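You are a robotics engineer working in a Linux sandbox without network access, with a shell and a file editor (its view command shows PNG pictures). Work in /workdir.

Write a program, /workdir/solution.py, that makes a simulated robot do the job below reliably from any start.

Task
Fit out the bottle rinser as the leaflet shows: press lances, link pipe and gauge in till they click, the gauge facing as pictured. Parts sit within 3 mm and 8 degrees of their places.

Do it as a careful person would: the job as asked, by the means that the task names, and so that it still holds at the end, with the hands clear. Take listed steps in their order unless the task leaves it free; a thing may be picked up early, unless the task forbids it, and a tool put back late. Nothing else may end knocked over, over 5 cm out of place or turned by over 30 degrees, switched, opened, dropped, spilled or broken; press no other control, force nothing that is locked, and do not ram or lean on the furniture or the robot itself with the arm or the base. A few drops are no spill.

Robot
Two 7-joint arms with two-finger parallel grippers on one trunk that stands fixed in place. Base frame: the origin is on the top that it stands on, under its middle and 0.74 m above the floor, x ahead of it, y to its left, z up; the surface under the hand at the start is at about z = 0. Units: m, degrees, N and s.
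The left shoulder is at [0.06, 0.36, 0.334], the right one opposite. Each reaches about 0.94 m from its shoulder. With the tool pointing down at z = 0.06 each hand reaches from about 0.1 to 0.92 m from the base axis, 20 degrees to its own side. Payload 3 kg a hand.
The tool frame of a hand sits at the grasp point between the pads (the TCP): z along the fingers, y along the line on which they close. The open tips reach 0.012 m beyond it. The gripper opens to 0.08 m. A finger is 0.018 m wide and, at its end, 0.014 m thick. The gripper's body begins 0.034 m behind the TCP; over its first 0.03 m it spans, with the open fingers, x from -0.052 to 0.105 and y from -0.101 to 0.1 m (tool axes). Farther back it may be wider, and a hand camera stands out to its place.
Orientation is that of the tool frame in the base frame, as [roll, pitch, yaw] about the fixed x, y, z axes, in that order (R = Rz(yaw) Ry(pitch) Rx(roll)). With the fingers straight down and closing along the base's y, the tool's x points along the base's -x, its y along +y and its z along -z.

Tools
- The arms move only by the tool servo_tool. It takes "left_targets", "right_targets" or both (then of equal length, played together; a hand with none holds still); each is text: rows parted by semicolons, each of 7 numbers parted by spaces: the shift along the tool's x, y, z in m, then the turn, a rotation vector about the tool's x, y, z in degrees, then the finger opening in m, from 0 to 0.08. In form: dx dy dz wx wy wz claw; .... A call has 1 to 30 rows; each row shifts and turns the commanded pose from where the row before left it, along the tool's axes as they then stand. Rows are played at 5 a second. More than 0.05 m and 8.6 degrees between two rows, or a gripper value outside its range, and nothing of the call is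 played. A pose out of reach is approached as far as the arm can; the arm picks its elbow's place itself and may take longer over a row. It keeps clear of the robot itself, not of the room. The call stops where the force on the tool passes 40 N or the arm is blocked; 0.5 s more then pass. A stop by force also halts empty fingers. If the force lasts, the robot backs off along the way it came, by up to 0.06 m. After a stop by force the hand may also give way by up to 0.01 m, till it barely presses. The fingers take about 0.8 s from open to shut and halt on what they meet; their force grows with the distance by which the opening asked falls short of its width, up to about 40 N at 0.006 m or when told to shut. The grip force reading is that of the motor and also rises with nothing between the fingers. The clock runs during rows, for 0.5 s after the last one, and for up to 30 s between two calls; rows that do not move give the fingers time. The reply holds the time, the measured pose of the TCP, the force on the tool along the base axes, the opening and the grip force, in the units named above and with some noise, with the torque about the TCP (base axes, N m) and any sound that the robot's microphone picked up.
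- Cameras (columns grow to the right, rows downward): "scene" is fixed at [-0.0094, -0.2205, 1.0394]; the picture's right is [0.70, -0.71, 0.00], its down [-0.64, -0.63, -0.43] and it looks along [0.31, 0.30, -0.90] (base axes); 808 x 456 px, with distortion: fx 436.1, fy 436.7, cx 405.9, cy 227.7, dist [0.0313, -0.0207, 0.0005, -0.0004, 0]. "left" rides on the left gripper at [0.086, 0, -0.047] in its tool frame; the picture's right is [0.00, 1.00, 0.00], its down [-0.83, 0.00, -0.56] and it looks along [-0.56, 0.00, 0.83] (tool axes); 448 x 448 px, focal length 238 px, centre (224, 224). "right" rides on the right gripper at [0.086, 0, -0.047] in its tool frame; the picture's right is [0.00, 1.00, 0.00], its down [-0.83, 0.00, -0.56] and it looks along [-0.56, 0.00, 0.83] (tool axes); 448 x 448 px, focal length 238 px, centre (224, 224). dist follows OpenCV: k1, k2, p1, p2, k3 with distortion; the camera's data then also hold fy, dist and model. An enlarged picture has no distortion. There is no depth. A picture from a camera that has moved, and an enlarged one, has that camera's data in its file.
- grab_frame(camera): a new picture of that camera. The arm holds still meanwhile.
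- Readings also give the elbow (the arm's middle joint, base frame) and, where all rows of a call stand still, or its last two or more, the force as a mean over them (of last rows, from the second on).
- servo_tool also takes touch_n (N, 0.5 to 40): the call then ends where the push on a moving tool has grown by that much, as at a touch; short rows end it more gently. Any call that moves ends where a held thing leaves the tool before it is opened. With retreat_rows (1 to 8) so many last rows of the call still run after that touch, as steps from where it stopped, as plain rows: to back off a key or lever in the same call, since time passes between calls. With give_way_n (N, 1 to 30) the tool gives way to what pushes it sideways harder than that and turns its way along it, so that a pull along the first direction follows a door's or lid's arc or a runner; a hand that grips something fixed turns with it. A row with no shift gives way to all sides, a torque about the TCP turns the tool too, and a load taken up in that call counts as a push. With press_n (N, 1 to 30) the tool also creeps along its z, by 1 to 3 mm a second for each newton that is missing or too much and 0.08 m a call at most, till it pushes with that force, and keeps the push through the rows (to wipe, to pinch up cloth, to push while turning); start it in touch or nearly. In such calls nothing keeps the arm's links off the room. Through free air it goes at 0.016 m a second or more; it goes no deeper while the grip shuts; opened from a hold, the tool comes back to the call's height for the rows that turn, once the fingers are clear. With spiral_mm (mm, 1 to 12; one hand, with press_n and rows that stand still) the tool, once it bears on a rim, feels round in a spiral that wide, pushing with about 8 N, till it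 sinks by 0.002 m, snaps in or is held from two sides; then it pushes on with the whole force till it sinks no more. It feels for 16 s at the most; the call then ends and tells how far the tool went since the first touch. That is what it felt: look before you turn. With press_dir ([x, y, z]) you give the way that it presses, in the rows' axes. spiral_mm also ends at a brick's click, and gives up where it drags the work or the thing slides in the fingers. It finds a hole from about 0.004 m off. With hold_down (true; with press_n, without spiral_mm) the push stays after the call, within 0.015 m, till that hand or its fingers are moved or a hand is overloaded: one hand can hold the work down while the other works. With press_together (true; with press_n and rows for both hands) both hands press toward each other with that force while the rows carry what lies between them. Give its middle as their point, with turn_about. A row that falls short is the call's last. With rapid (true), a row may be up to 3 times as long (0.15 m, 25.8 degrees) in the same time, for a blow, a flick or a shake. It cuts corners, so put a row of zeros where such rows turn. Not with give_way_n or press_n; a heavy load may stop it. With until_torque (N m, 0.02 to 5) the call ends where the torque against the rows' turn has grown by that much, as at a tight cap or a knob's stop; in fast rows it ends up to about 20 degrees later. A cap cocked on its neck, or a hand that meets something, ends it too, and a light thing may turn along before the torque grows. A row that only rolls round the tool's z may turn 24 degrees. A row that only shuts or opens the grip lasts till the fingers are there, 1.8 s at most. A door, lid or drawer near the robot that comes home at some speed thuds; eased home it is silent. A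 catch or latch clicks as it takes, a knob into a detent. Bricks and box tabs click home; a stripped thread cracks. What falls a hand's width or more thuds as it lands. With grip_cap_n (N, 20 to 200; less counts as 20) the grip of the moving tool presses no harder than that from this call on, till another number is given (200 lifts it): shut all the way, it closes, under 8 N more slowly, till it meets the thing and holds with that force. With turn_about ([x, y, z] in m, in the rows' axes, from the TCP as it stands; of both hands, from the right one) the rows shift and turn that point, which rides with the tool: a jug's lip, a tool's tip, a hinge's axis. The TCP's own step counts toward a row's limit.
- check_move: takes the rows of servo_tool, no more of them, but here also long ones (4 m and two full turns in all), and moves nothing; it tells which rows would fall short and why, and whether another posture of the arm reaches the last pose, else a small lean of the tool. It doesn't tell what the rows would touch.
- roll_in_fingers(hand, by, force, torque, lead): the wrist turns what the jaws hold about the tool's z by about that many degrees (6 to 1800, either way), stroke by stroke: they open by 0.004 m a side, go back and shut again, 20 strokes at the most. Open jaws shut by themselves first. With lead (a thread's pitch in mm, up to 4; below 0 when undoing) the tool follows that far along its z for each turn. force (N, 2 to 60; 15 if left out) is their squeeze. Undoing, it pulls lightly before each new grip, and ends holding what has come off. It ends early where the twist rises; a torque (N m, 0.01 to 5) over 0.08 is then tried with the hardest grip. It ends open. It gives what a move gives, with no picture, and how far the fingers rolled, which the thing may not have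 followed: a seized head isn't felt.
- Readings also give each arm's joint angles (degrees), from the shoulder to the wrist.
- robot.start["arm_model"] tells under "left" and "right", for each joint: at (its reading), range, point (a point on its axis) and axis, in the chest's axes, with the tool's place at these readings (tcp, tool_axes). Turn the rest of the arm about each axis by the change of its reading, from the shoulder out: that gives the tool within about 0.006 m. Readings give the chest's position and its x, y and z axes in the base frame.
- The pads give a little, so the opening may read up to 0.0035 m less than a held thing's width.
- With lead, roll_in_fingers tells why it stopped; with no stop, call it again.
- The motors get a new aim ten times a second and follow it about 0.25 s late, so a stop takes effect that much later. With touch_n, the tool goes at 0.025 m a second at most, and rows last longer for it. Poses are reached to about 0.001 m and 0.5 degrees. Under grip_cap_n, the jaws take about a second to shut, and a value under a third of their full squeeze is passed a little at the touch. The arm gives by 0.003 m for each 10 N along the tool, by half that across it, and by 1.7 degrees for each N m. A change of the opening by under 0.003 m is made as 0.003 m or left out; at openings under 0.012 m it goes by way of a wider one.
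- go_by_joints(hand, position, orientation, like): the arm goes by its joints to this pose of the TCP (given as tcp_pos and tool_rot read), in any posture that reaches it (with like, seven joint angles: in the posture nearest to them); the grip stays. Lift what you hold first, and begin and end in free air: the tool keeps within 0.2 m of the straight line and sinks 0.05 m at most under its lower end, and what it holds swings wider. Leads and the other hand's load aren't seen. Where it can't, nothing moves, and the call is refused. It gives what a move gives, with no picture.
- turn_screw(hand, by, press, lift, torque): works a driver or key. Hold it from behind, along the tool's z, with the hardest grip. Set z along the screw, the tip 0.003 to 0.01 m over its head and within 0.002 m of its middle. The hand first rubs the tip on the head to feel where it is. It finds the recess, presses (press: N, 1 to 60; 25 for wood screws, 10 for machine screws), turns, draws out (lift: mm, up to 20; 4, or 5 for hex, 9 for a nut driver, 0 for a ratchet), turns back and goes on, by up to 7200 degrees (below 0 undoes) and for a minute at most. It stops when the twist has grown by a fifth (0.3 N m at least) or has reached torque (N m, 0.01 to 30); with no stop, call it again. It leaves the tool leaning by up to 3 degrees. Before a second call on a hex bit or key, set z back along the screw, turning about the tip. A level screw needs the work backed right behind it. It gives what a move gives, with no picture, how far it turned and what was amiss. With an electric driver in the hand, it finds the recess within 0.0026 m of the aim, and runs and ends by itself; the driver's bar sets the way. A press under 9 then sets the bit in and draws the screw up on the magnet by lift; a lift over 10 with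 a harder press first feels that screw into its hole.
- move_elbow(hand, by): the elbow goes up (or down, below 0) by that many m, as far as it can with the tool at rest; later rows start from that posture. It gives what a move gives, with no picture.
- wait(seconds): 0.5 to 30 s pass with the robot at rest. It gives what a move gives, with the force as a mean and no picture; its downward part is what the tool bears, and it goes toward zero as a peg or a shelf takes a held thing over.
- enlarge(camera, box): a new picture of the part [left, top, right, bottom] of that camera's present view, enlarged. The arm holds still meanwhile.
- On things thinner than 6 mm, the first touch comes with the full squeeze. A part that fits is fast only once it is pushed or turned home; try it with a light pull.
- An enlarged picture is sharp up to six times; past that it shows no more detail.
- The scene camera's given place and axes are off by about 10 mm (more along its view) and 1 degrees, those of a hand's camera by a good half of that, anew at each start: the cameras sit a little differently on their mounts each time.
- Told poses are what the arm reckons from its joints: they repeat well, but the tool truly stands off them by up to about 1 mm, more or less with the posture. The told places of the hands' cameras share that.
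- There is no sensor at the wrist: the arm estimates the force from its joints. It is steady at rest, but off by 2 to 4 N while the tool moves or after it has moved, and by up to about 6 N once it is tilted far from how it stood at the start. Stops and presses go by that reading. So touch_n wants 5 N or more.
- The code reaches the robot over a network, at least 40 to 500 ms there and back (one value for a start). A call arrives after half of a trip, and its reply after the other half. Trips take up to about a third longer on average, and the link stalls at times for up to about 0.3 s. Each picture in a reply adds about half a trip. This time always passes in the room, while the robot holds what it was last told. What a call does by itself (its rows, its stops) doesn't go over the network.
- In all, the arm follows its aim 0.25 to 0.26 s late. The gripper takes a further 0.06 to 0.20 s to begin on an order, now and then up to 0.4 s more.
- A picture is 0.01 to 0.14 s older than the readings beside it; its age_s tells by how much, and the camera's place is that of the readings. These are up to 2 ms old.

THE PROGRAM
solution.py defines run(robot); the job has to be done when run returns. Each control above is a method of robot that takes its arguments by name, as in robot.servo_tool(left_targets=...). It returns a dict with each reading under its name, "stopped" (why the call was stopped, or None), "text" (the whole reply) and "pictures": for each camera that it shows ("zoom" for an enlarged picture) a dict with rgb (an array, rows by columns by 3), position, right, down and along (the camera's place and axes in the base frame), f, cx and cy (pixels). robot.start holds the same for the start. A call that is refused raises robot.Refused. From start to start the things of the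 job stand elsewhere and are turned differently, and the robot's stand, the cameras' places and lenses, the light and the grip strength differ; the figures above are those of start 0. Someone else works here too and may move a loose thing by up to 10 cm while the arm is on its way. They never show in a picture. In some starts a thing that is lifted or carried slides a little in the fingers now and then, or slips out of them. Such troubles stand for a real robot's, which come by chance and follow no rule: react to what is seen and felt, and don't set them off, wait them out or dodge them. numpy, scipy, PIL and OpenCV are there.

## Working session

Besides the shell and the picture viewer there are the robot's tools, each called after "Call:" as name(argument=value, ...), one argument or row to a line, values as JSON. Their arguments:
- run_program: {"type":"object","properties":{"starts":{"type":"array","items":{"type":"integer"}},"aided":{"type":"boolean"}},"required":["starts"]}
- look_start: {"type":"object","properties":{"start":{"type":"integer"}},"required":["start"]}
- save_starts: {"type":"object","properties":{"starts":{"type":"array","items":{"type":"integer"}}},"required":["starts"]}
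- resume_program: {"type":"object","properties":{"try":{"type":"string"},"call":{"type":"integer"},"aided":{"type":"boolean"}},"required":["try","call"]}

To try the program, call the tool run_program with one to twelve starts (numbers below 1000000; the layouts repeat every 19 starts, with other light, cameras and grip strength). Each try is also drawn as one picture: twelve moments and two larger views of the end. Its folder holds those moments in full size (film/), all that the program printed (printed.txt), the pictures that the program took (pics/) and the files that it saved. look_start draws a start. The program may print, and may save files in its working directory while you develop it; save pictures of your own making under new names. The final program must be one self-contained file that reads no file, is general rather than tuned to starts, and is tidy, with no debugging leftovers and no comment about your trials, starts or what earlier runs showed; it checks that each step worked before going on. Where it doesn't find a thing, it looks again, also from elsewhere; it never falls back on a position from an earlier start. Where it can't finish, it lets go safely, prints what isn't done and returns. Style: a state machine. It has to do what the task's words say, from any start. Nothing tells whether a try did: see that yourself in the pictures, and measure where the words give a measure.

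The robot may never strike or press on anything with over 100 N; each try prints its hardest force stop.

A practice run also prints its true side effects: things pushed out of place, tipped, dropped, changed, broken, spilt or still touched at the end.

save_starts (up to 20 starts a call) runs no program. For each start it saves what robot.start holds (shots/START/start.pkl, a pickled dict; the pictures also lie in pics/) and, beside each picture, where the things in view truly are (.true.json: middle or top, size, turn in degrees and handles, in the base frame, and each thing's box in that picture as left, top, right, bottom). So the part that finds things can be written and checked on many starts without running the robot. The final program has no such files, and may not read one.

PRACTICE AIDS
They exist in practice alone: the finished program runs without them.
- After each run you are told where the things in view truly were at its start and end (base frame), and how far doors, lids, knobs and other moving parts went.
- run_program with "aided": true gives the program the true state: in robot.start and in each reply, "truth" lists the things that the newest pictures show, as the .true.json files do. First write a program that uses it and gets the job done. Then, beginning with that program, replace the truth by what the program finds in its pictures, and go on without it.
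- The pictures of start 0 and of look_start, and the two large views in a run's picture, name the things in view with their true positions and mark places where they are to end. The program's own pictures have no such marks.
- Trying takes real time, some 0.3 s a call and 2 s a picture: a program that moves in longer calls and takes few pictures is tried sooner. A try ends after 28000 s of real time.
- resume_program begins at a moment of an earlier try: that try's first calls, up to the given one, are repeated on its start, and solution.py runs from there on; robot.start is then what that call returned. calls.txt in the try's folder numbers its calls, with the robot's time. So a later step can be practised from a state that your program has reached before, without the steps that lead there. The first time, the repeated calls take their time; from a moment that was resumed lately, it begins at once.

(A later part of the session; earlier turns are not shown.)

View /workdir/pics/m0.png

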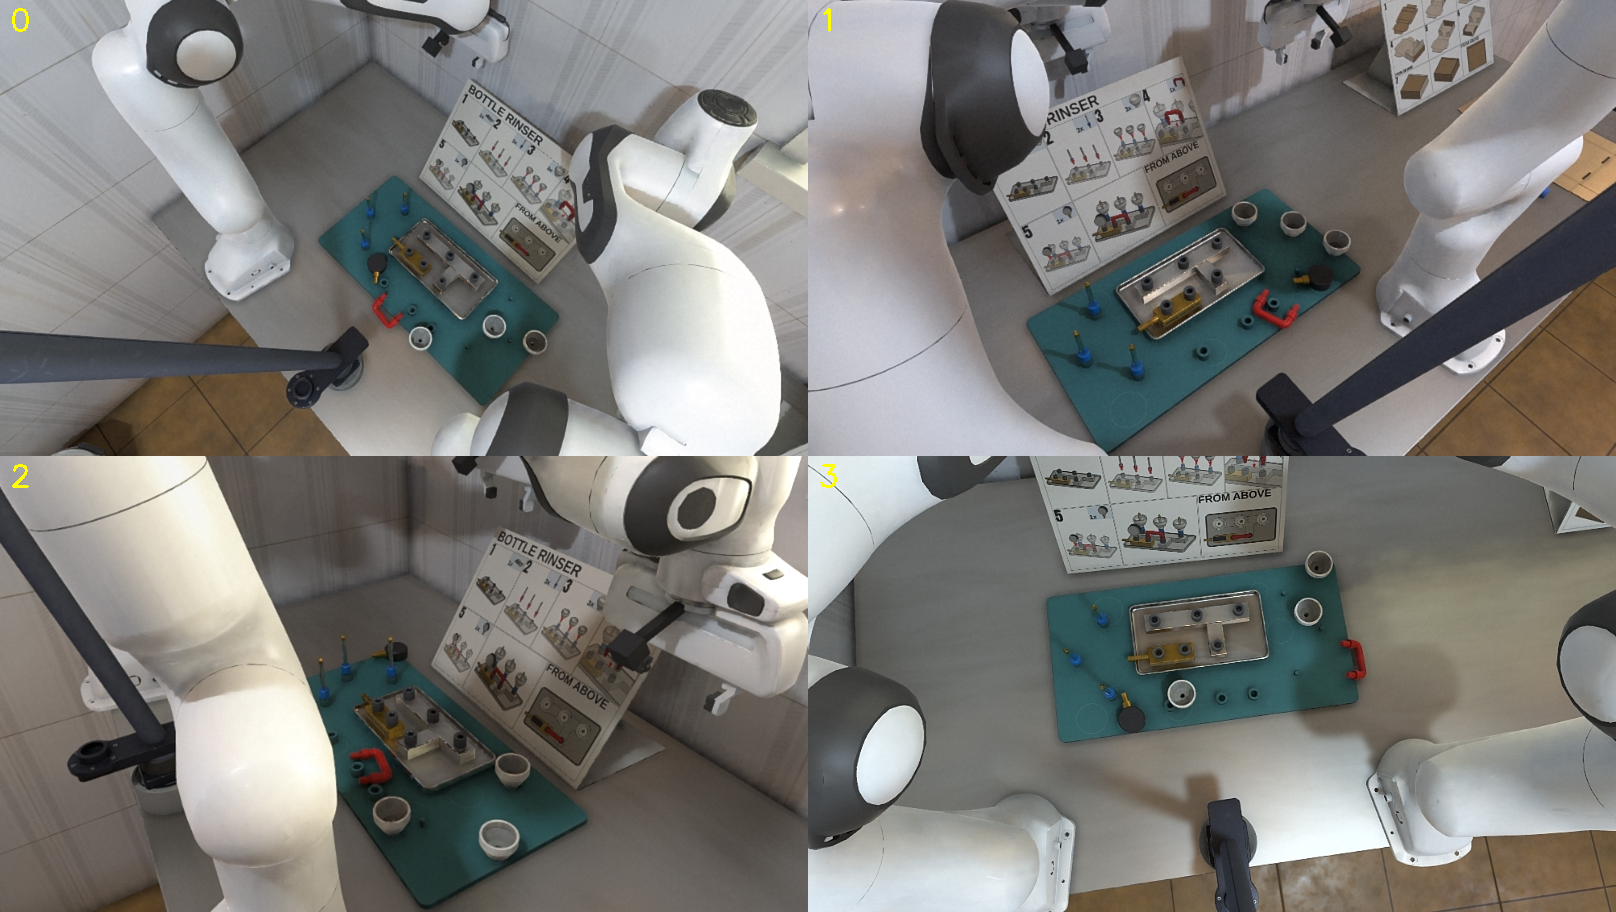

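View /workdir/pics/m1.png

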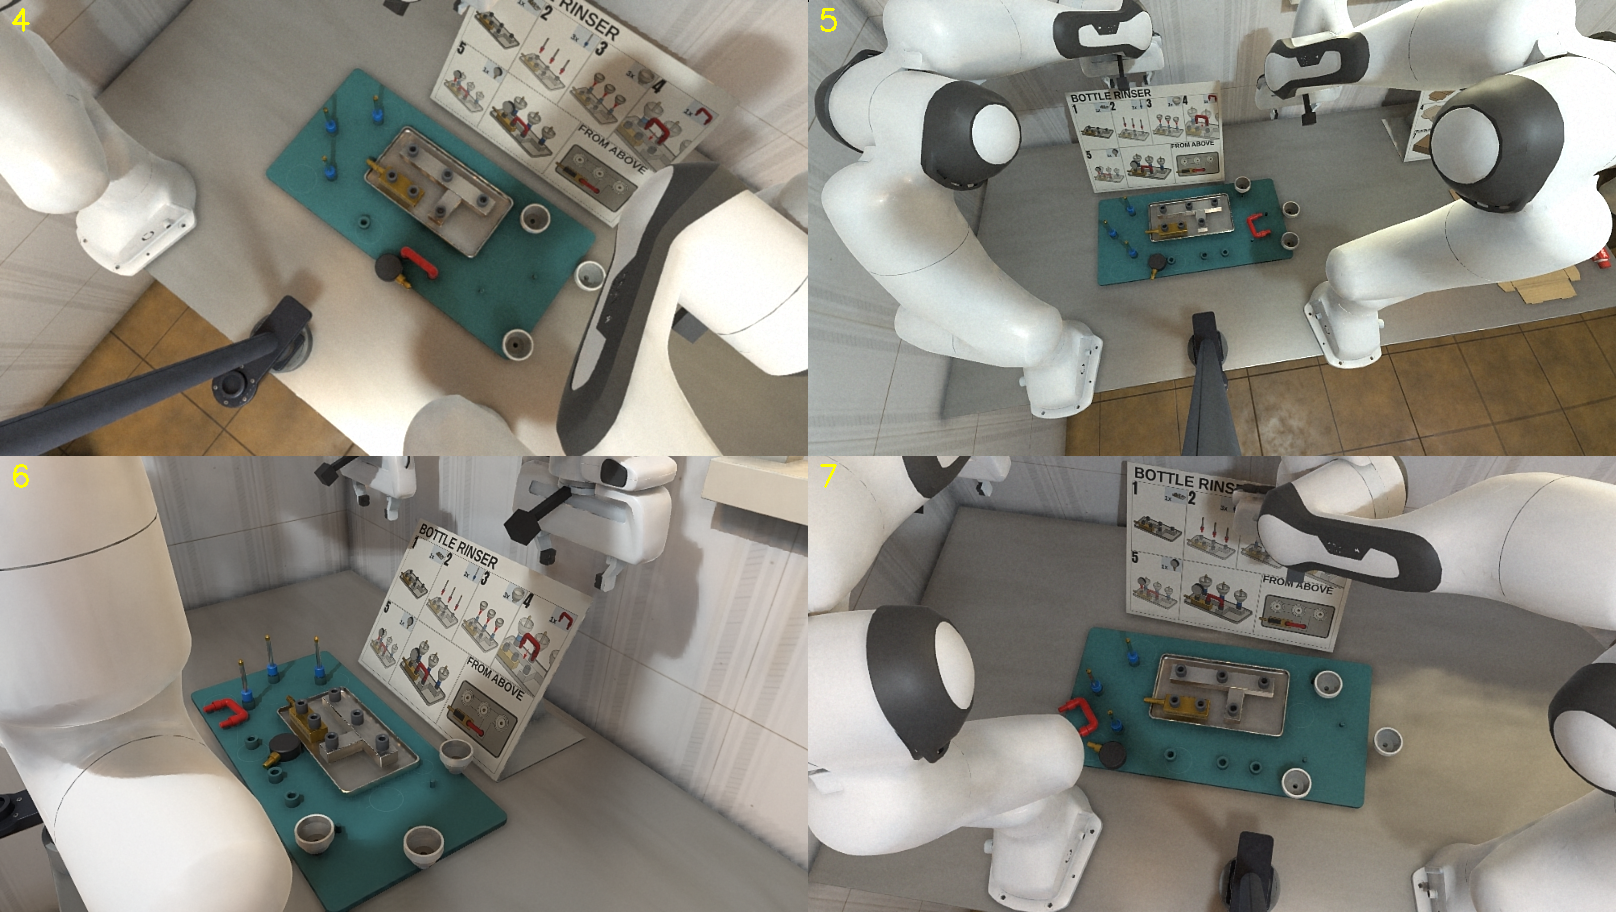

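View /workdir/pics/m2.png

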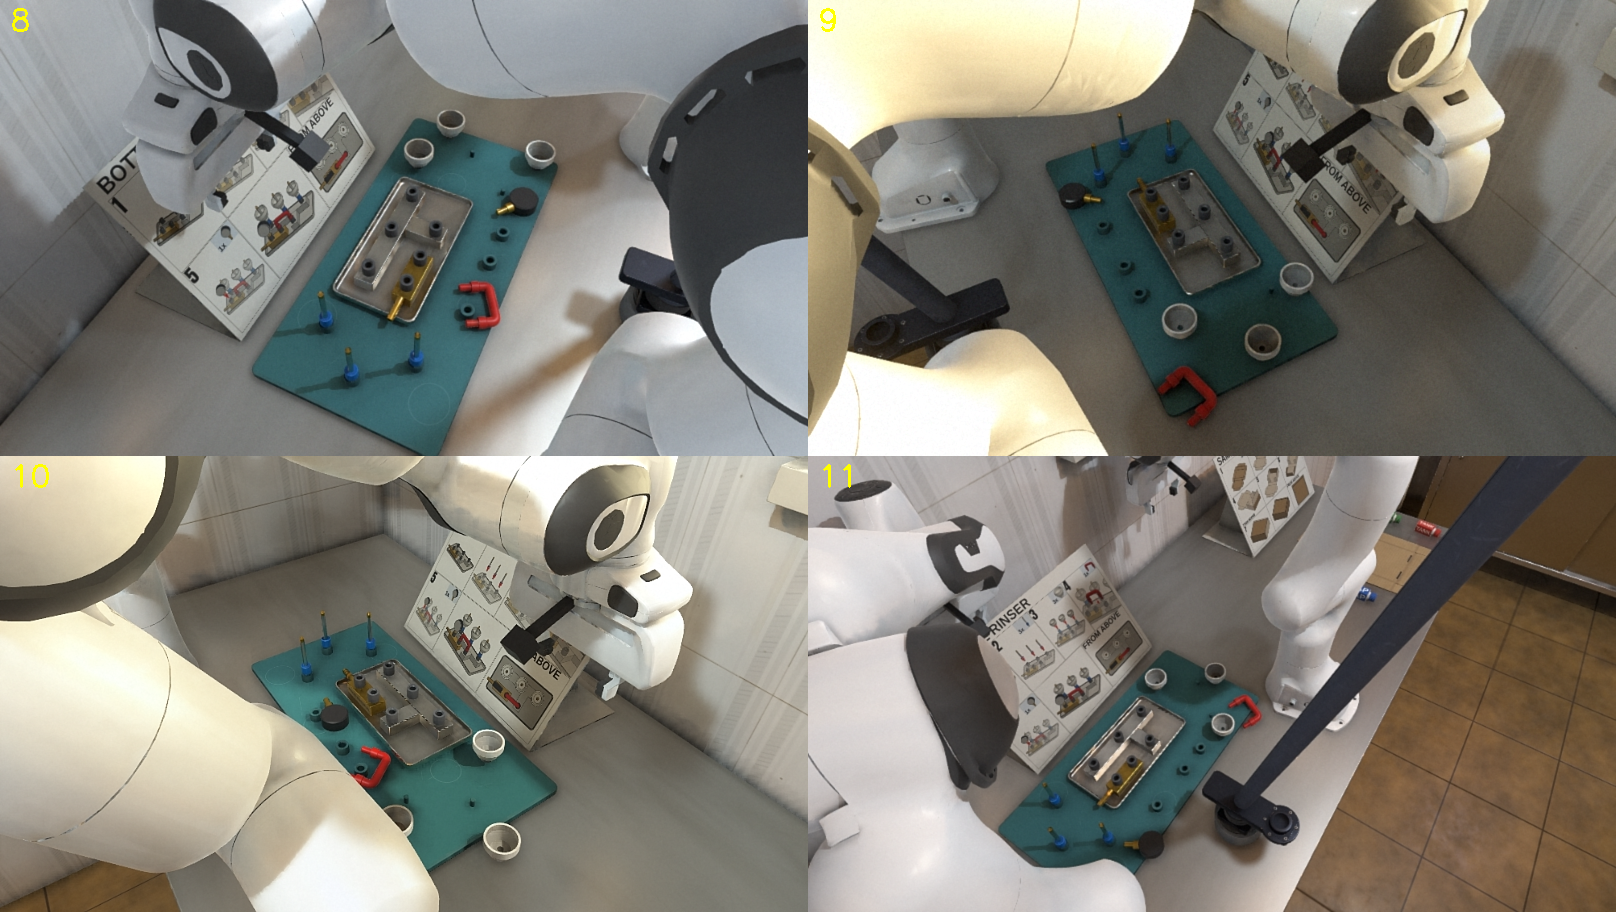

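View /workdir/pics/m3.png

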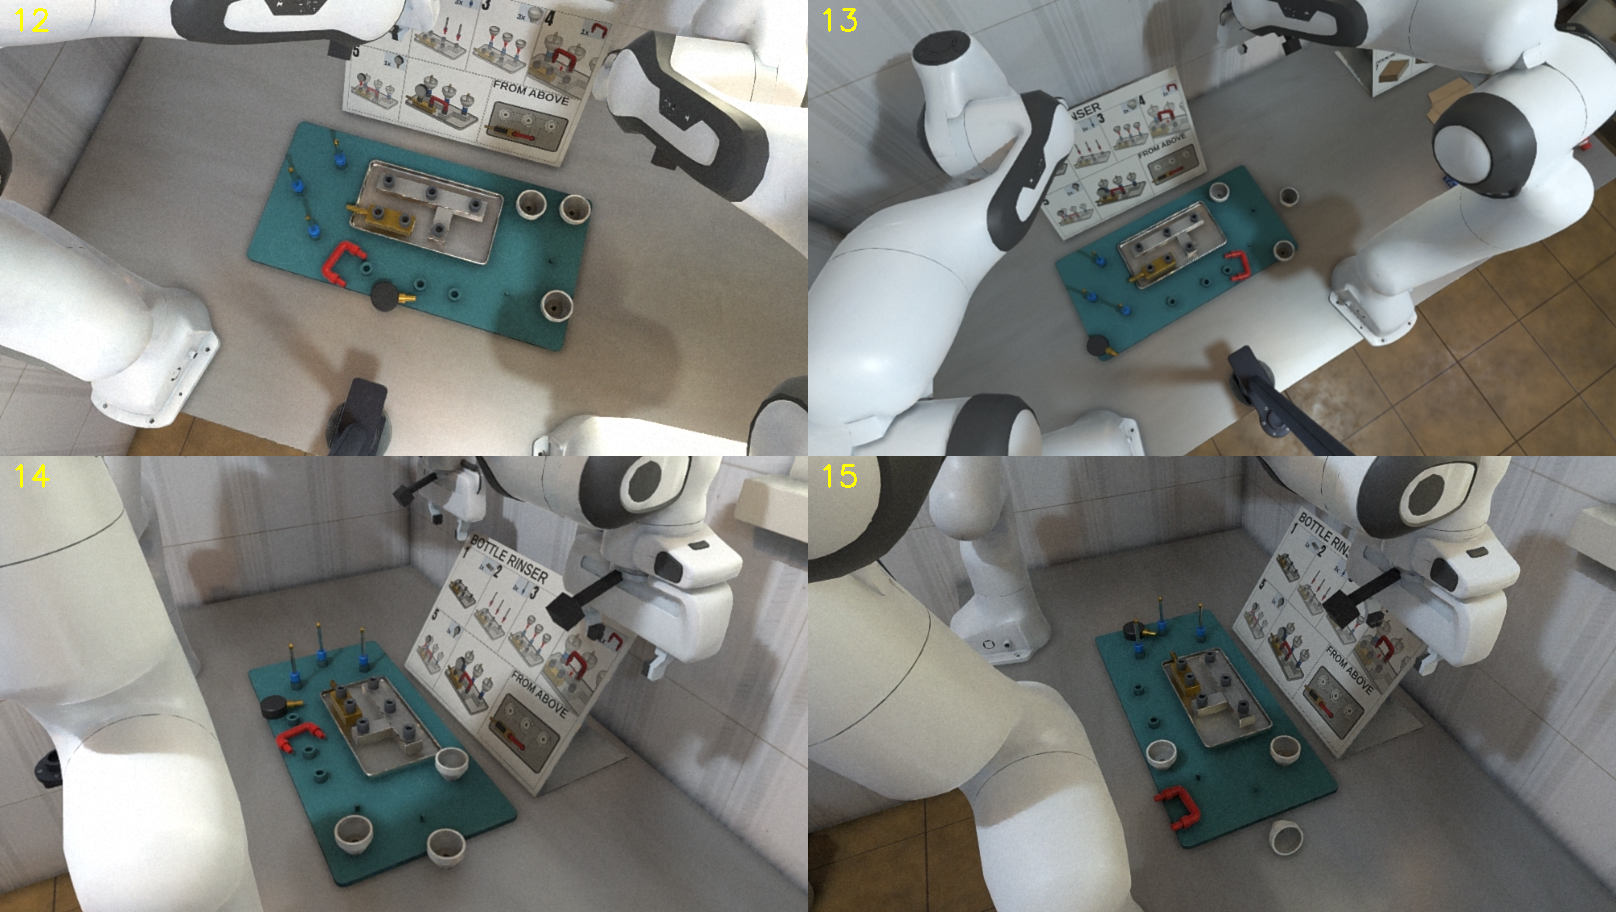

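```bash
cd /workdir; cat > solution.py <<'E'
import numpy as np, cv2
def run(robot):
    print(robot.start.get('truth'))
    print([a for a in dir(robot) if not a.startswith('_')])
    def z(cam,box,name):
        r=robot.enlarge(camera=cam,box=box)
        print(r['text'][:600])
        p=r['pictures']['zoom']
        print({k:(v.shape if k=='rgb' else v) for k,v in p.items()})
    z('scene',[220,0,480,140],'a')
    z('scene',[220,20,370,120],'a')
    z('scene',[340,20,490,120],'a')
    z('scene',[310,120,480,230],'a')
E
```

```text
(no output)
```

Call:
run_program(
  starts=[3],
  aided=true,
)

```text
start 3: the program ran to its end; ended at 1 s after 4 calls; force stops 0; side effects: none; picture: runs/002_start3/film.png
truly, at the start (base frame, m): neck cup middle [0.386, -0.205, 0.03], turned -58.0 degrees; neck cup middle [0.474, -0.24, 0.03], turned -166.0 degrees; neck cup middle [0.265, 0.046, 0.03], turned -12.0 degrees; spray lance middle [0.426, 0.175, 0.059], turned -90.0 degrees; spray lance middle [0.356, 0.23, 0.059], turned -90.0 degrees; spray lance middle [0.286, 0.175, 0.059], turned -90.0 degrees; link pipe middle [0.291, -0.281, 0.018], turned 0.0 degrees; rinser gauge middle [0.248, 0.145, 0.021], turned -78.0 degrees; rinser leaflet middle [0.625, 0.023, 0.133], turned -91.0 degrees
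truly, at the end (base frame, m): neck cup middle [0.386, -0.205, 0.03], turned -58.0 degrees; neck cup middle [0.474, -0.24, 0.03], turned -166.0 degrees; neck cup middle [0.265, 0.046, 0.03], turned -12.0 degrees; spray lance middle [0.426, 0.175, 0.059], turned -90.0 degrees; spray lance middle [0.356, 0.23, 0.059], turned -90.0 degrees; spray lance middle [0.286, 0.175, 0.059], turned -90.0 degrees; link pipe middle [0.291, -0.281, 0.018], turned 0.0 degrees; rinser gauge middle [0.248, 0.145, 0.021], turned -78.0 degrees; rinser leaflet middle [0.625, 0.023, 0.133], turned -91.0 degrees
'name': 'neck cup', 'centre': [0.386, -0.205, 0.03], 'size': [0.05, 0.05, 0.04], 'yaw': -58.0, 'tilt': 0, 'foot_top_z': [0.01, 0.05]}, {'name': 'neck cup', 'centre': [0.474, -0.24, 0.03], 'size': [0.05, 0.05, 0.04], 'yaw': -166.0, 'tilt': 0, 'foot_top_z': [0.01, 0.05]}, {'name': 'neck cup', 'centre': [0.265, 0.046, 0.03], 'size': [0.05, 0.05, 0.04], 'yaw': -12.0, 'tilt': 0, 'foot_top_z': [0.01, 0.05]}, {'name': 'spray lance', 'centre': [0.426, 0.175, 0.059], 'size': [0.018, 0.018, 0.098], 'yaw': -90.0, 'tilt': 0, 'foot_top_z': [0.01, 0.108]}, {'name': 'spray lance', 'centre': [0.356, 0.23, 0.059], 'size': [0.018, 0.018, 0.098], 'yaw': -90.0, 'tilt': 0, 'foot_top_z': [0.01, 0.108]}, {'name': 'spray lance', 'centre': [0.286, 0.175, 0.059], 'size': [0.018, 0.018, 0.098], 'yaw': -90.0, 'tilt': 0, 'foot_top_z': [0.01, 0.108]}, {'name': 'link pipe', 'centre': [0.291, -0.281, 0.018], 'size': [0.078, 0.017, 0.056], 'yaw': 0.0, 'tilt': 126, 'foot_top_z': [-0.006, 0.041]}, {'name': 'rinser gauge', 'centre': [0.248, 0.145, 0.021], 'size': [0.048, 0.022, 0.076], 'yaw': -78.0, 'tilt': 90, 'foot_top_z': [0.01, 0.032]}, {'name': 'rinser leaflet', 'centre': [0.625, 0.023, 0.133], 'size': [0.42, 0.193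, 0.265], 'yaw': -91.0, 'tilt': 0, 'foot_top_z': [0.0, 0.265]}]
['Refused', 'start']
3.12 times; it has an f, cx and cy of its own
{'position': array([0.1128, 0.0233, 1.0045]), 'right': array([-0.151 , -0.9885,  0.    ]), 'down': array([-0.9715,  0.1484, -0.1851]), 'along': array([ 0.183 , -0.0279, -0.9827]), 'f': 1678.0, 'cx': 577.0, 'cy': 711.0, 'age_s': 0.102, 'rgb': (455, 808, 3)}
4.57 times; it has an f, cx and cy of its own
{'position': array([0.1128, 0.0233, 1.0045]), 'right': array([-0.151 , -0.9885,  0.    ]), 'down': array([-0.9715,  0.1484, -0.1851]), 'along': array([ 0.183 , -0.0279, -0.9827]), 'f': 2460.8, 'cx': 908.7, 'cy': 945.1, 'age_s': 0.102, 'rgb': (455, 808, 3)}
4.59 times; it has an f, cx and cy of its own
{'position': array([0.1128, 0.0233, 1.0045]), 'right': array([-0.151 , -0.9885,  0.    ]), 'down': array([-0.9715,  0.1484, -0.1851]), 'along': array([ 0.183 , -0.0279, -0.9827]), 'f': 2468.7, 'cx': 362.1, 'cy': 948.1, 'age_s': 0.092, 'rgb': (455, 808, 3)}
4.15 times; it has an f, cx and cy of its own
{'position': array([0.1128, 0.0233, 1.0045]), 'right': array([-0.151 , -0.9885,  0.    ]), 'down': array([-0.9715,  0.1484, -0.1851]), 'along': array([ 0.183 , -0.0279, -0.9827]), 'f': 2232.2, 'cx': 448.9, 'cy': 445.6, 'age_s': 0.083, 'rgb': (455, 808, 3)}
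```

```bash
cd /workdir; ls -R runs | head -60; cat runs/002_start3/calls.txt
```

```text
runs:
002_start3

runs/002_start3:
calls.txt
film
film.png
pics
printed.txt
solution.py

runs/002_start3/film:
00_0s.png
01_0s.png
02_0s.png
03_0s.png
04_0s.png
05_0s.png
06_1s.png
07_1s.png
08_1s.png
09_1s.png
10_1s.png
11_1s.png

runs/002_start3/pics:
000_left.json
000_left.png
000_right.json
000_right.png
000_scene.json
000_scene.png
001_zoom.json
001_zoom.png
002_zoom.json
002_zoom.png
003_zoom.json
003_zoom.png
004_zoom.json
004_zoom.png
1 0.1 s enlarge
2 0.3 s enlarge
3 0.5 s enlarge
4 0.7 s enlarge
```

View /workdir/runs/002_start3/film.png

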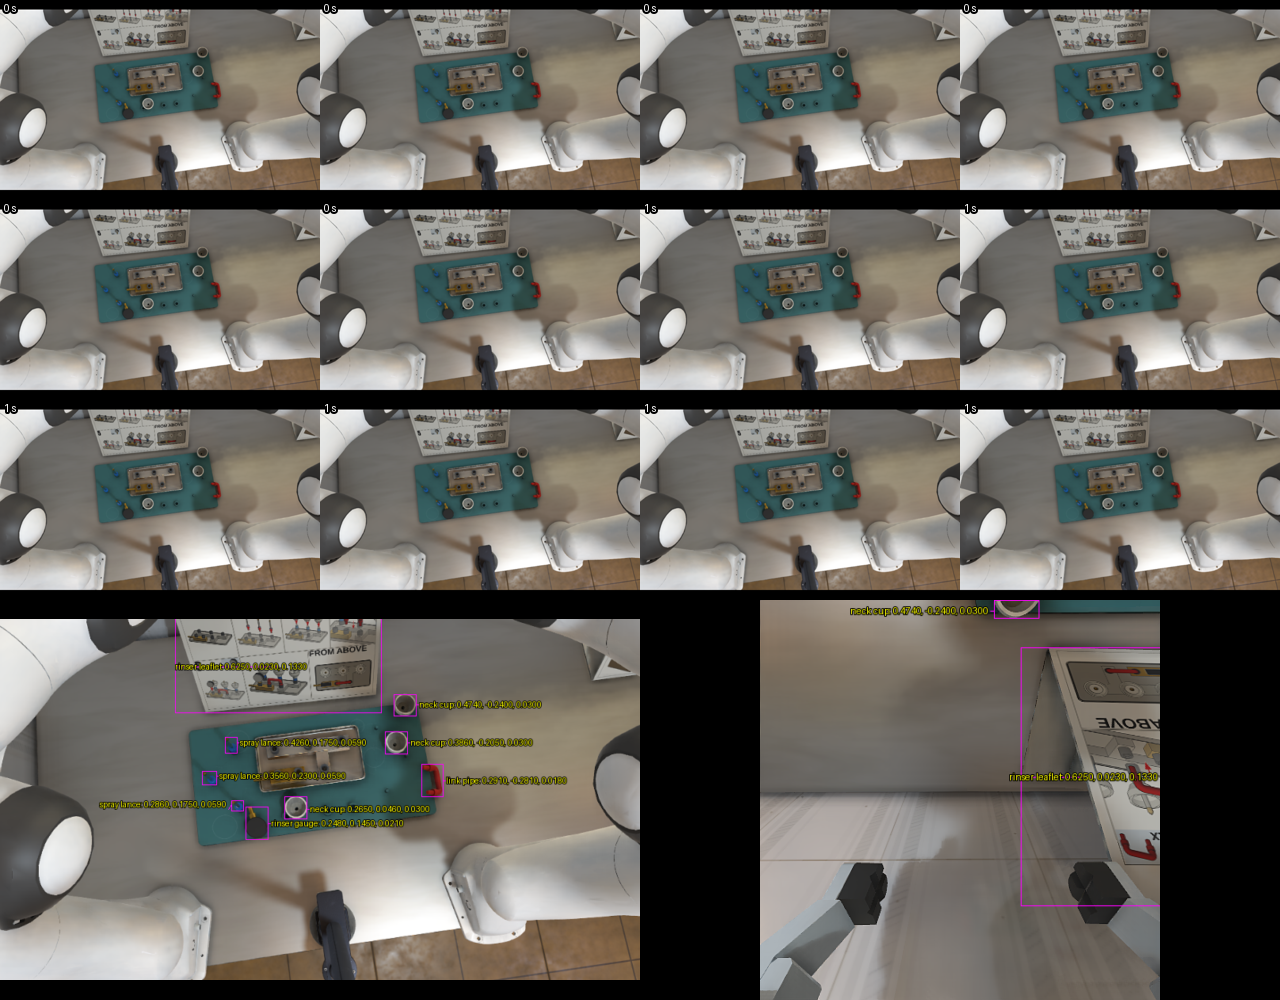

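```bash
cd /workdir; cat > mont.py <<'E'
import sys,cv2,numpy as np
out=sys.argv[1]; cols=int(sys.argv[2]); fs=sys.argv[3:]
ims=[cv2.imread(f) for f in fs]
h=max(i.shape[0] for i in ims); w=max(i.shape[1] for i in ims)
rows=(len(ims)+cols-1)//cols
M=np.zeros((rows*h,cols*w,3),np.uint8)
for k,(i,f) in enumerate(zip(ims,fs)):
    y,x=(k//cols)*h,(k%cols)*w
    M[y:y+i.shape[0],x:x+i.shape[1]]=i
    cv2.putText(M,f.split('/')[-1][:-4],(x+4,y+14),0,0.45,(0,255,255),1)
s=min(1,1800/M.shape[1])
if s<1: M=cv2.resize(M,None,fx=s,fy=s,interpolation=cv2.INTER_AREA)
cv2.imwrite(out,M)
E
python3 mont.py pics/a.png 2 runs/002_start3/pics/00[1-4]_zoom.png
```

```text
(no output)
```

View /workdir/pics/a.png

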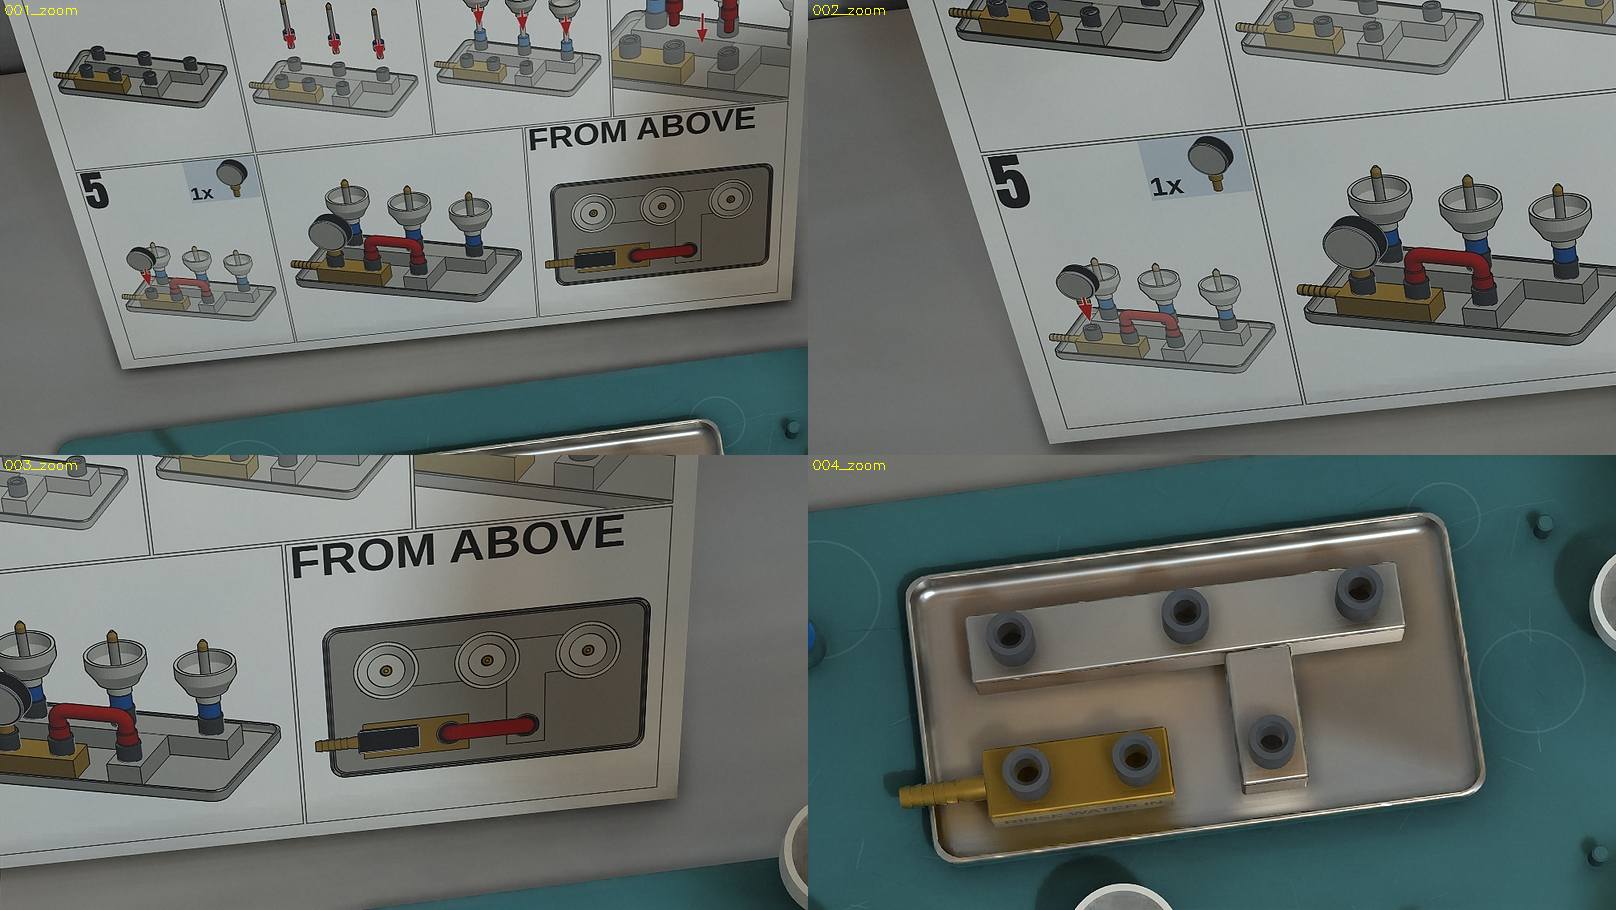

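```bash
mkdir -p /workdir/dev; cd /workdir; cat > dev/xlib.py <<'E'
import numpy as np, cv2, pickle, os, time
from scipy.spatial.transform import Rotation as Rot
np.set_printoptions(precision=4,suppress=True,linewidth=160)
def U(v):
    v=np.array(v,float); return v/np.linalg.norm(v)
def T(R=np.eye(3),p=(0,0,0)):
    M=np.eye(4); M[:3,:3]=R; M[:3,3]=p; return M
def rv(v): return Rot.from_rotvec(np.radians(v)).as_matrix()
def frame(z,x):
    z=U(z); x=U(np.array(x,float)-np.dot(x,z)*z); return np.c_[x,np.cross(z,x),z]
DOWN=frame([0,0,-1],[-1,0,0])
CAM=T(np.c_[[0,1,0],U([-0.827,0,-0.5622]),U([-0.5622,0,0.827])],[0.086,0,-0.047])
class X:
    def __init__(s,robot):
        s.r=robot; s.last=robot.start; s.grip={h:robot.start[h+'_gripper_width'] for h in('left','right')}; s.log=[]
        s.grip={h:min(0.08,v) for h,v in s.grip.items()}
        s.state=dict(robot.start)
    def upd(s,r):
        s.last=r; s.state.update({k:v for k,v in r.items()}); return r
    def pose(s,h):
        return T(Rot.from_euler('xyz',s.state[h+'_tool_rot'],degrees=True).as_matrix(),s.state[h+'_tcp_pos'])
    def rows(s,A,B,g,step=0.045,ang=8.0):
        w=Rot.from_matrix(A[:3,:3].T@B[:3,:3]).as_rotvec(degrees=True); d=B[:3,3]-A[:3,3]
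        n=max(1,int(np.ceil(max(np.linalg.norm(d)/step,np.linalg.norm(w)/ang))))
        out=[];R=A[:3,:3]
        for i in range(n):
            out.append(list(R.T@d/n)+list(w/n)+[g]); R=R@rv(w/n)
        return out
    def txt(s,rows): return '; '.join(' '.join('%.5f'%v for v in r) for r in rows)
    def servo(s,h,rows,**k):
        r=s.upd(s.r.servo_tool(**{h+'_targets':s.txt(rows)},**k))
        s.grip[h]=rows[-1][6]
        if r['stopped']: print('STOP',r['stopped'])
        return r
    def go(s,h,B,g=None,step=0.045,ang=8.0,**k):
        g=s.grip[h] if g is None else g
        rows=s.rows(s.pose(h),B,g,step,ang)
        for i in range(0,len(rows),30):
            r=s.servo(h,rows[i:i+30],**k)
            if r['stopped']: break
        P=s.pose(h)
        print('go',h,B[:3,3],'err mm',(P[:3,3]-B[:3,3])*1000,'deg',Rot.from_matrix(P[:3,:3].T@B[:3,:3]).magnitude()*57.3, 'q',s.state[h+'_joint angles'],'pics',list(r.get('pictures',{})))
        return r
    def fingers(s,h,g,**k):
        return s.servo(h,[[0,0,0,0,0,0,g]]*3,**k)
    def keep(s,r,cam,tag):
        p=dict(r['pictures']['zoom' if 'zoom' in r['pictures'] else cam]); p['cam']=cam;p['tag']=tag
        for h in('left','right'):
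            p[h]=s.pose(h); p[h+'_w']=s.state[h+'_gripper_width']; p[h+'_q']=s.state[h+'_joint angles']
        p['truth']=r.get('truth')
        s.log.append(p); return p
    def grab(s,cam,tag=''): return s.keep(s.upd(s.r.grab_frame(camera=cam)),cam,tag)
    def zoom(s,cam,box,tag=''): return s.keep(s.upd(s.r.enlarge(camera=cam,box=[int(b) for b in box])),cam,tag)
    def zoom_at(s,h,p,rad,tag=''):
        C=s.pose(h)@CAM; q=C[:3,:3].T@(np.array(p)-C[:3,3]); u=q[:2]/q[2]*237.6+224; r=min(224,max(37,rad/q[2]*237.6))
        u=np.clip(u,r,448-r)
        return s.zoom(h,[u[0]-r,u[1]-r,u[0]+r,u[1]+r],tag)
    def save(s,name='log.pkl'): pickle.dump(s.log,open(name,'wb'))
def campose(pos,target,down):
    z=U(np.array(target)-pos); y=U(np.array(down,float)-np.dot(down,z)*z)
    return T(np.c_[np.cross(y,z),y,z],pos)@np.linalg.inv(CAM)
E
cat > dev/e1.py <<'E'
def run(robot):
    print(os.getcwd(), os.cpu_count())
    x=X(robot)
    x.go('left',T(DOWN,[0.45,0.40,0.42]))
    x.go('right',T(DOWN,[0.40,-0.2,0.42]))
    print(x.last['text'])
    x.go('right',campose(np.array([0.36,0.0,0.36]),[0.62,0,0.13],[1,0,1]))
    x.grab('right')
    print(x.last['text'])
    for yy in(0.14,0.045,-0.045,-0.14):
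        for p in([0.66,yy,0.17],[0.59,yy,0.07]):
            x.zoom_at('right',p,0.08)
    x.go('right',campose(np.array([0.35,-0.0,0.42]),[0.35,0,0.0],[1,0,0]))
    x.grab('right')
    x.zoom_at('right',[0.38,0,0.05],0.15)
    x.grab('scene')
    x.save()
E
cat dev/xlib.py dev/e1.py > solution.py
```

```text
(no output)
```

Call:
run_program(
  starts=[6],
  aided=true,
)

```text
start 6: the program ran to its end; ended at 11 s after 16 calls; force stops 0; side effects: none; picture: runs/003_start6/film.png
truly, at the start (base frame, m): neck cup middle [0.486, -0.16, 0.03], turned 1.0 degrees; neck cup middle [0.345, -0.278, 0.03], turned -42.0 degrees; neck cup middle [0.241, -0.183, 0.03], turned 26.0 degrees; spray lance middle [0.426, 0.175, 0.059], turned -90.0 degrees; spray lance middle [0.356, 0.23, 0.059], turned -90.0 degrees; spray lance middle [0.286, 0.175, 0.059], turned -90.0 degrees; link pipe middle [0.246, 0.171, 0.019], turned 98.0 degrees; rinser gauge middle [0.276, 0.017, 0.021], turned 120.0 degrees; rinser leaflet middle [0.621, 0.0, 0.133], turned -90.0 degrees; rinser pan middle [0.381, 0.006, 0.032], turned -90.0 degrees; teal work board middle [0.351, 0.0, 0.013], turned -90.0 degrees
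truly, at the end (base frame, m): neck cup middle [0.486, -0.16, 0.03], turned 1.0 degrees; neck cup middle [0.345, -0.278, 0.03], turned -42.0 degrees; neck cup middle [0.241, -0.183, 0.03], turned 26.0 degrees; spray lance middle [0.426, 0.175, 0.059], turned -90.0 degrees; spray lance middle [0.356, 0.23, 0.059], turned -90.0 degrees; spray lance middle [0.286, 0.175, 0.059], turned -90.0 degrees; link pipe middle [0.246, 0.171, 0.019], turned 98.0 degrees; rinser gauge middle [0.276, 0.017, 0.021], turned 120.0 degrees; rinser pan middle [0.381, 0.006, 0.032], turned -90.0 degrees; teal work board middle [0.351, 0.0, 0.013], turned -90.0 degrees; rinser leaflet middle [0.621, 0.0, 0.133], turned -90.0 degrees
/workdir/runs/003_start6 2
go left [0.45 0.4  0.42] err mm [-0.1  0.2 -1.1] deg 0.282863475258404 q [1.0, -30.6, -5.7, 135.8, -2.8, 74.5, -3.2] pics []
go right [ 0.4  -0.2   0.42] err mm [-0.5 -0.5 -0.3] deg 0.20001473227855016 q [13.1, -34.1, 9.9, 138.0, 5.6, 75.6, 19.9] pics []
clock: 3.6
left_tcp_pos: [0.4507, 0.4005, 0.4195]
left_tool_rot: [180.0, 0.0, -179.9]
left_wrist_force: [1.3, -1.4, -0.3]
left_wrist_torque: [0.19, 0.02, -0.09]
left_gripper_width: 0.0799
left_grasp_force: 0.0
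left_joint angles: [0.9, -30.3, -5.7, 135.5, -3.0, 74.8, -3.1]
left_elbow: [-0.0288, 0.3699, 0.6482]
right_tcp_pos: [0.3995, -0.2005, 0.4197]
right_tool_rot: [180.0, 0.2, -180.0]
right_wrist_force: [0.6, 0.1, 0.4]
right_wrist_torque: [0.0, 0.05, 0.04]
right_gripper_width: 0.0799
right_grasp_force: 0.1
right_joint angles: [13.1, -34.1, 9.9, 138.0, 5.6, 75.6, 19.9]
right_elbow: [-0.0499, -0.371, 0.641]
right joints allow a turn about the tool's z of: [130.0, -290.0]
chest position: [0.0, -0.0, 0.3339]
chest axes: [[1.0, -0.0001, 0.0], [0.0001, 1.0, 0.0], [0.0, 0.0, 1.0]]
go right [0.4549 0.     0.3357] err mm [0.1576 0.2    0.8094] deg 0.44457429014601463 q [12.9, -8.2, 31.1, 129.1, -7.6, 48.2, 49.0] pics []
taken
go right [0.3947 0.     0.3328] err mm [ 0.4014 -0.2     0.1183] deg 0.6227978019574931 q [12.5, 7.2, 27.2, 109.6, 17.9, 90.9, 35.7] pics []
```

```bash
cd /workdir; ls runs/003_start6/pics runs/003_start6; python3 mont.py pics/a.png 4 $(ls runs/003_start6/pics/*.png | tail -n +4 | head -12)
```

```text
runs/003_start6:
calls.txt
film
film.png
log.pkl
pics
printed.txt
solution.py

runs/003_start6/pics:
000_left.json
000_left.png
000_right.json
000_right.png
000_scene.json
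000_scene.png
005_right.json
005_right.png
006_zoom.json
006_zoom.png
007_zoom.json
007_zoom.png
008_zoom.json
008_zoom.png
009_zoom.json
009_zoom.png
010_zoom.json
010_zoom.png
011_zoom.json
011_zoom.png
012_zoom.json
012_zoom.png
013_zoom.json
013_zoom.png
016_right.json
016_right.png
017_zoom.json
017_zoom.png
018_scene.json
018_scene.png
```

View /workdir/pics/a.png

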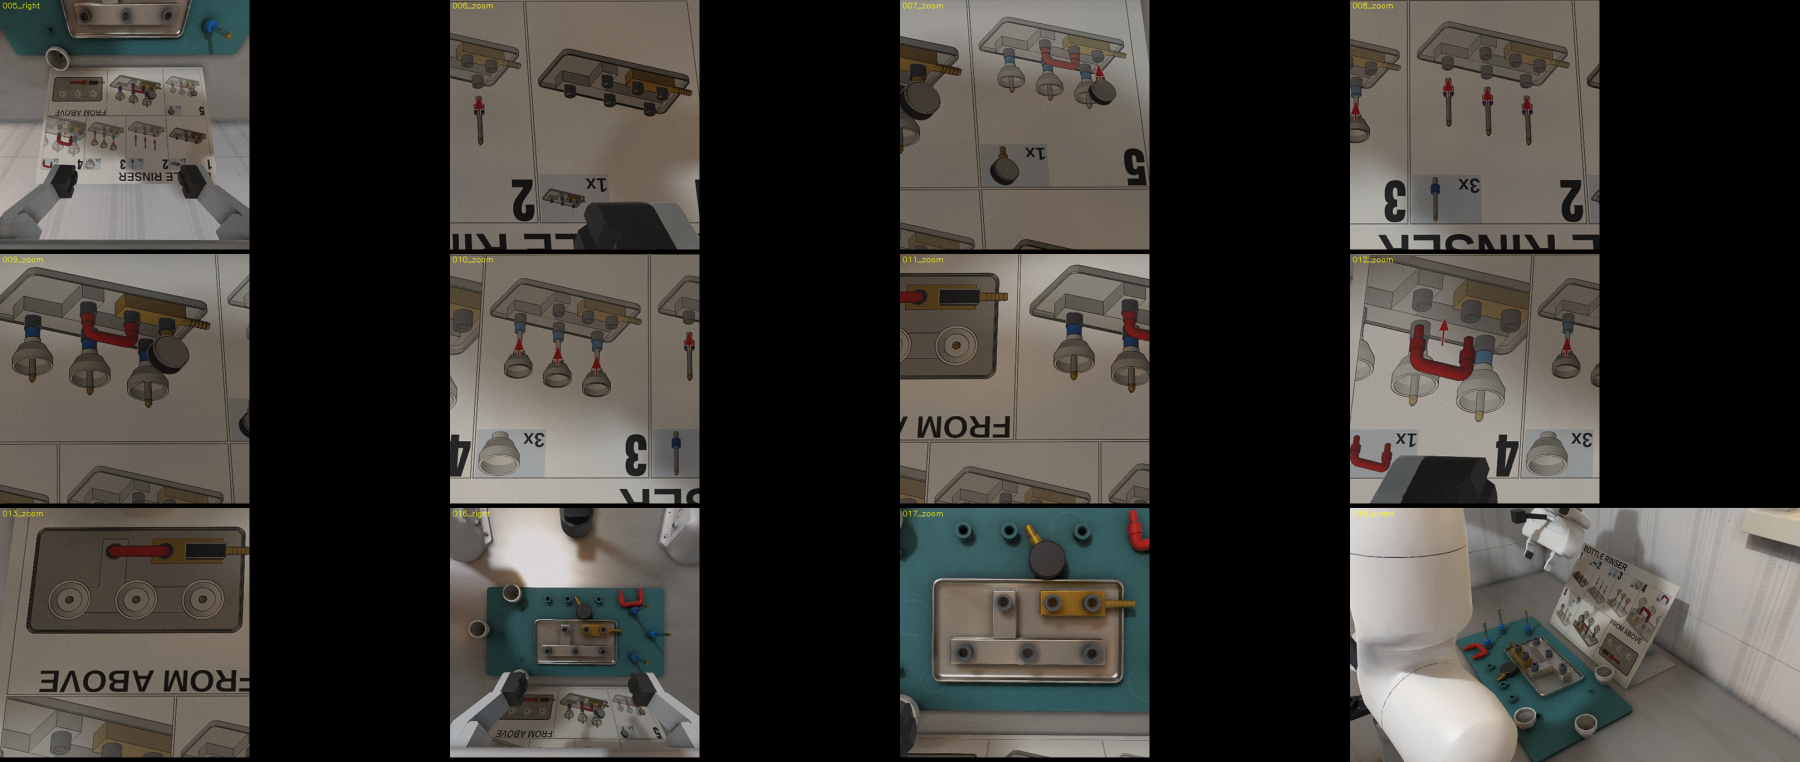

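```bash
cd /workdir; python3 - <<'E'
import cv2,numpy as np
d='runs/003_start6/pics/'
a=[cv2.imread(d+f'{n}_zoom.png')[::-1,::-1] for n in('007','009','013','017')]
a=[np.clip(i*1.6,0,255).astype(np.uint8) for i in a]
cv2.imwrite('pics/a.png',np.hstack(a))
E
cat > dev/e1.py <<'E'
def run(robot):
    x=X(robot)
    x.go('left',T(DOWN,[0.45,0.40,0.42]))
    x.go('right',T(DOWN,[0.40,-0.2,0.42]))
    h='right'
    def look(p,pos,down,rad,tag):
        x.go(h,campose(np.array(pos),p,down)); x.zoom_at(h,p,rad,tag)
    look([0.276,0.017,0.021],[0.276,0.017,0.25],[1,0,0],0.05,'gauge top')
    look([0.276,0.017,0.021],[0.16,0.017,0.21],[1,0,0],0.05,'gauge side')
    look([0.381,0.006,0.04],[0.381,0.006,0.26],[1,0,0],0.14,'pan top')
    x.zoom_at(h,[0.411,0.006,0.054],0.03)
    x.zoom_at(h,[0.351,0.06,0.054],0.05)
    look([0.381,0.006,0.04],[0.2,0.006,0.22],[1,0,0],0.14,'pan side')
    x.zoom_at(h,[0.351,0.06,0.054],0.05)
    look([0.345,-0.278,0.03],[0.345,-0.278,0.25],[1,0,0],0.04,'cup top')
    look([0.486,-0.16,0.03],[0.25,-0.16,0.16],[1,0,0],0.04,'cup side')
    x.go('right',T(DOWN,[0.35,-0.3,0.35]))
    h='left'
    x.go('left',T(DOWN,[0.35,0.25,0.35]))
    look([0.246,0.171,0.019],[0.246,0.171,0.28],[1,0,0],0.05,'link top')
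    look([0.426,0.175,0.059],[0.2,0.25,0.22],[1,0,0],0.06,'lance side')
    x.zoom_at(h,[0.356,0.23,0.059],0.06)
    x.go('left',T(DOWN,[0.35,0.25,0.35]))
    # the right hand, seen from the left one
    x.go('right',T(DOWN,[0.40,-0.12,0.25]))
    look([0.40,-0.12,0.30],[0.40,0.18,0.30],[0,0,1],0.16,'hand y')
    x.zoom_at(h,[0.40,-0.12,0.27],0.06)
    x.go('right',T(frame([0,0,-1],[0,-1,0]),[0.40,-0.12,0.25]))
    x.zoom_at(h,[0.40,-0.12,0.30],0.16)
    x.zoom_at(h,[0.40,-0.12,0.27],0.07)
    x.fingers('right',0.01)
    x.zoom_at(h,[0.40,-0.12,0.27],0.07)
    x.grab('right');x.grab('scene')
    x.save()
E
cat dev/xlib.py dev/e1.py > solution.py
```

```text
(no output)
```

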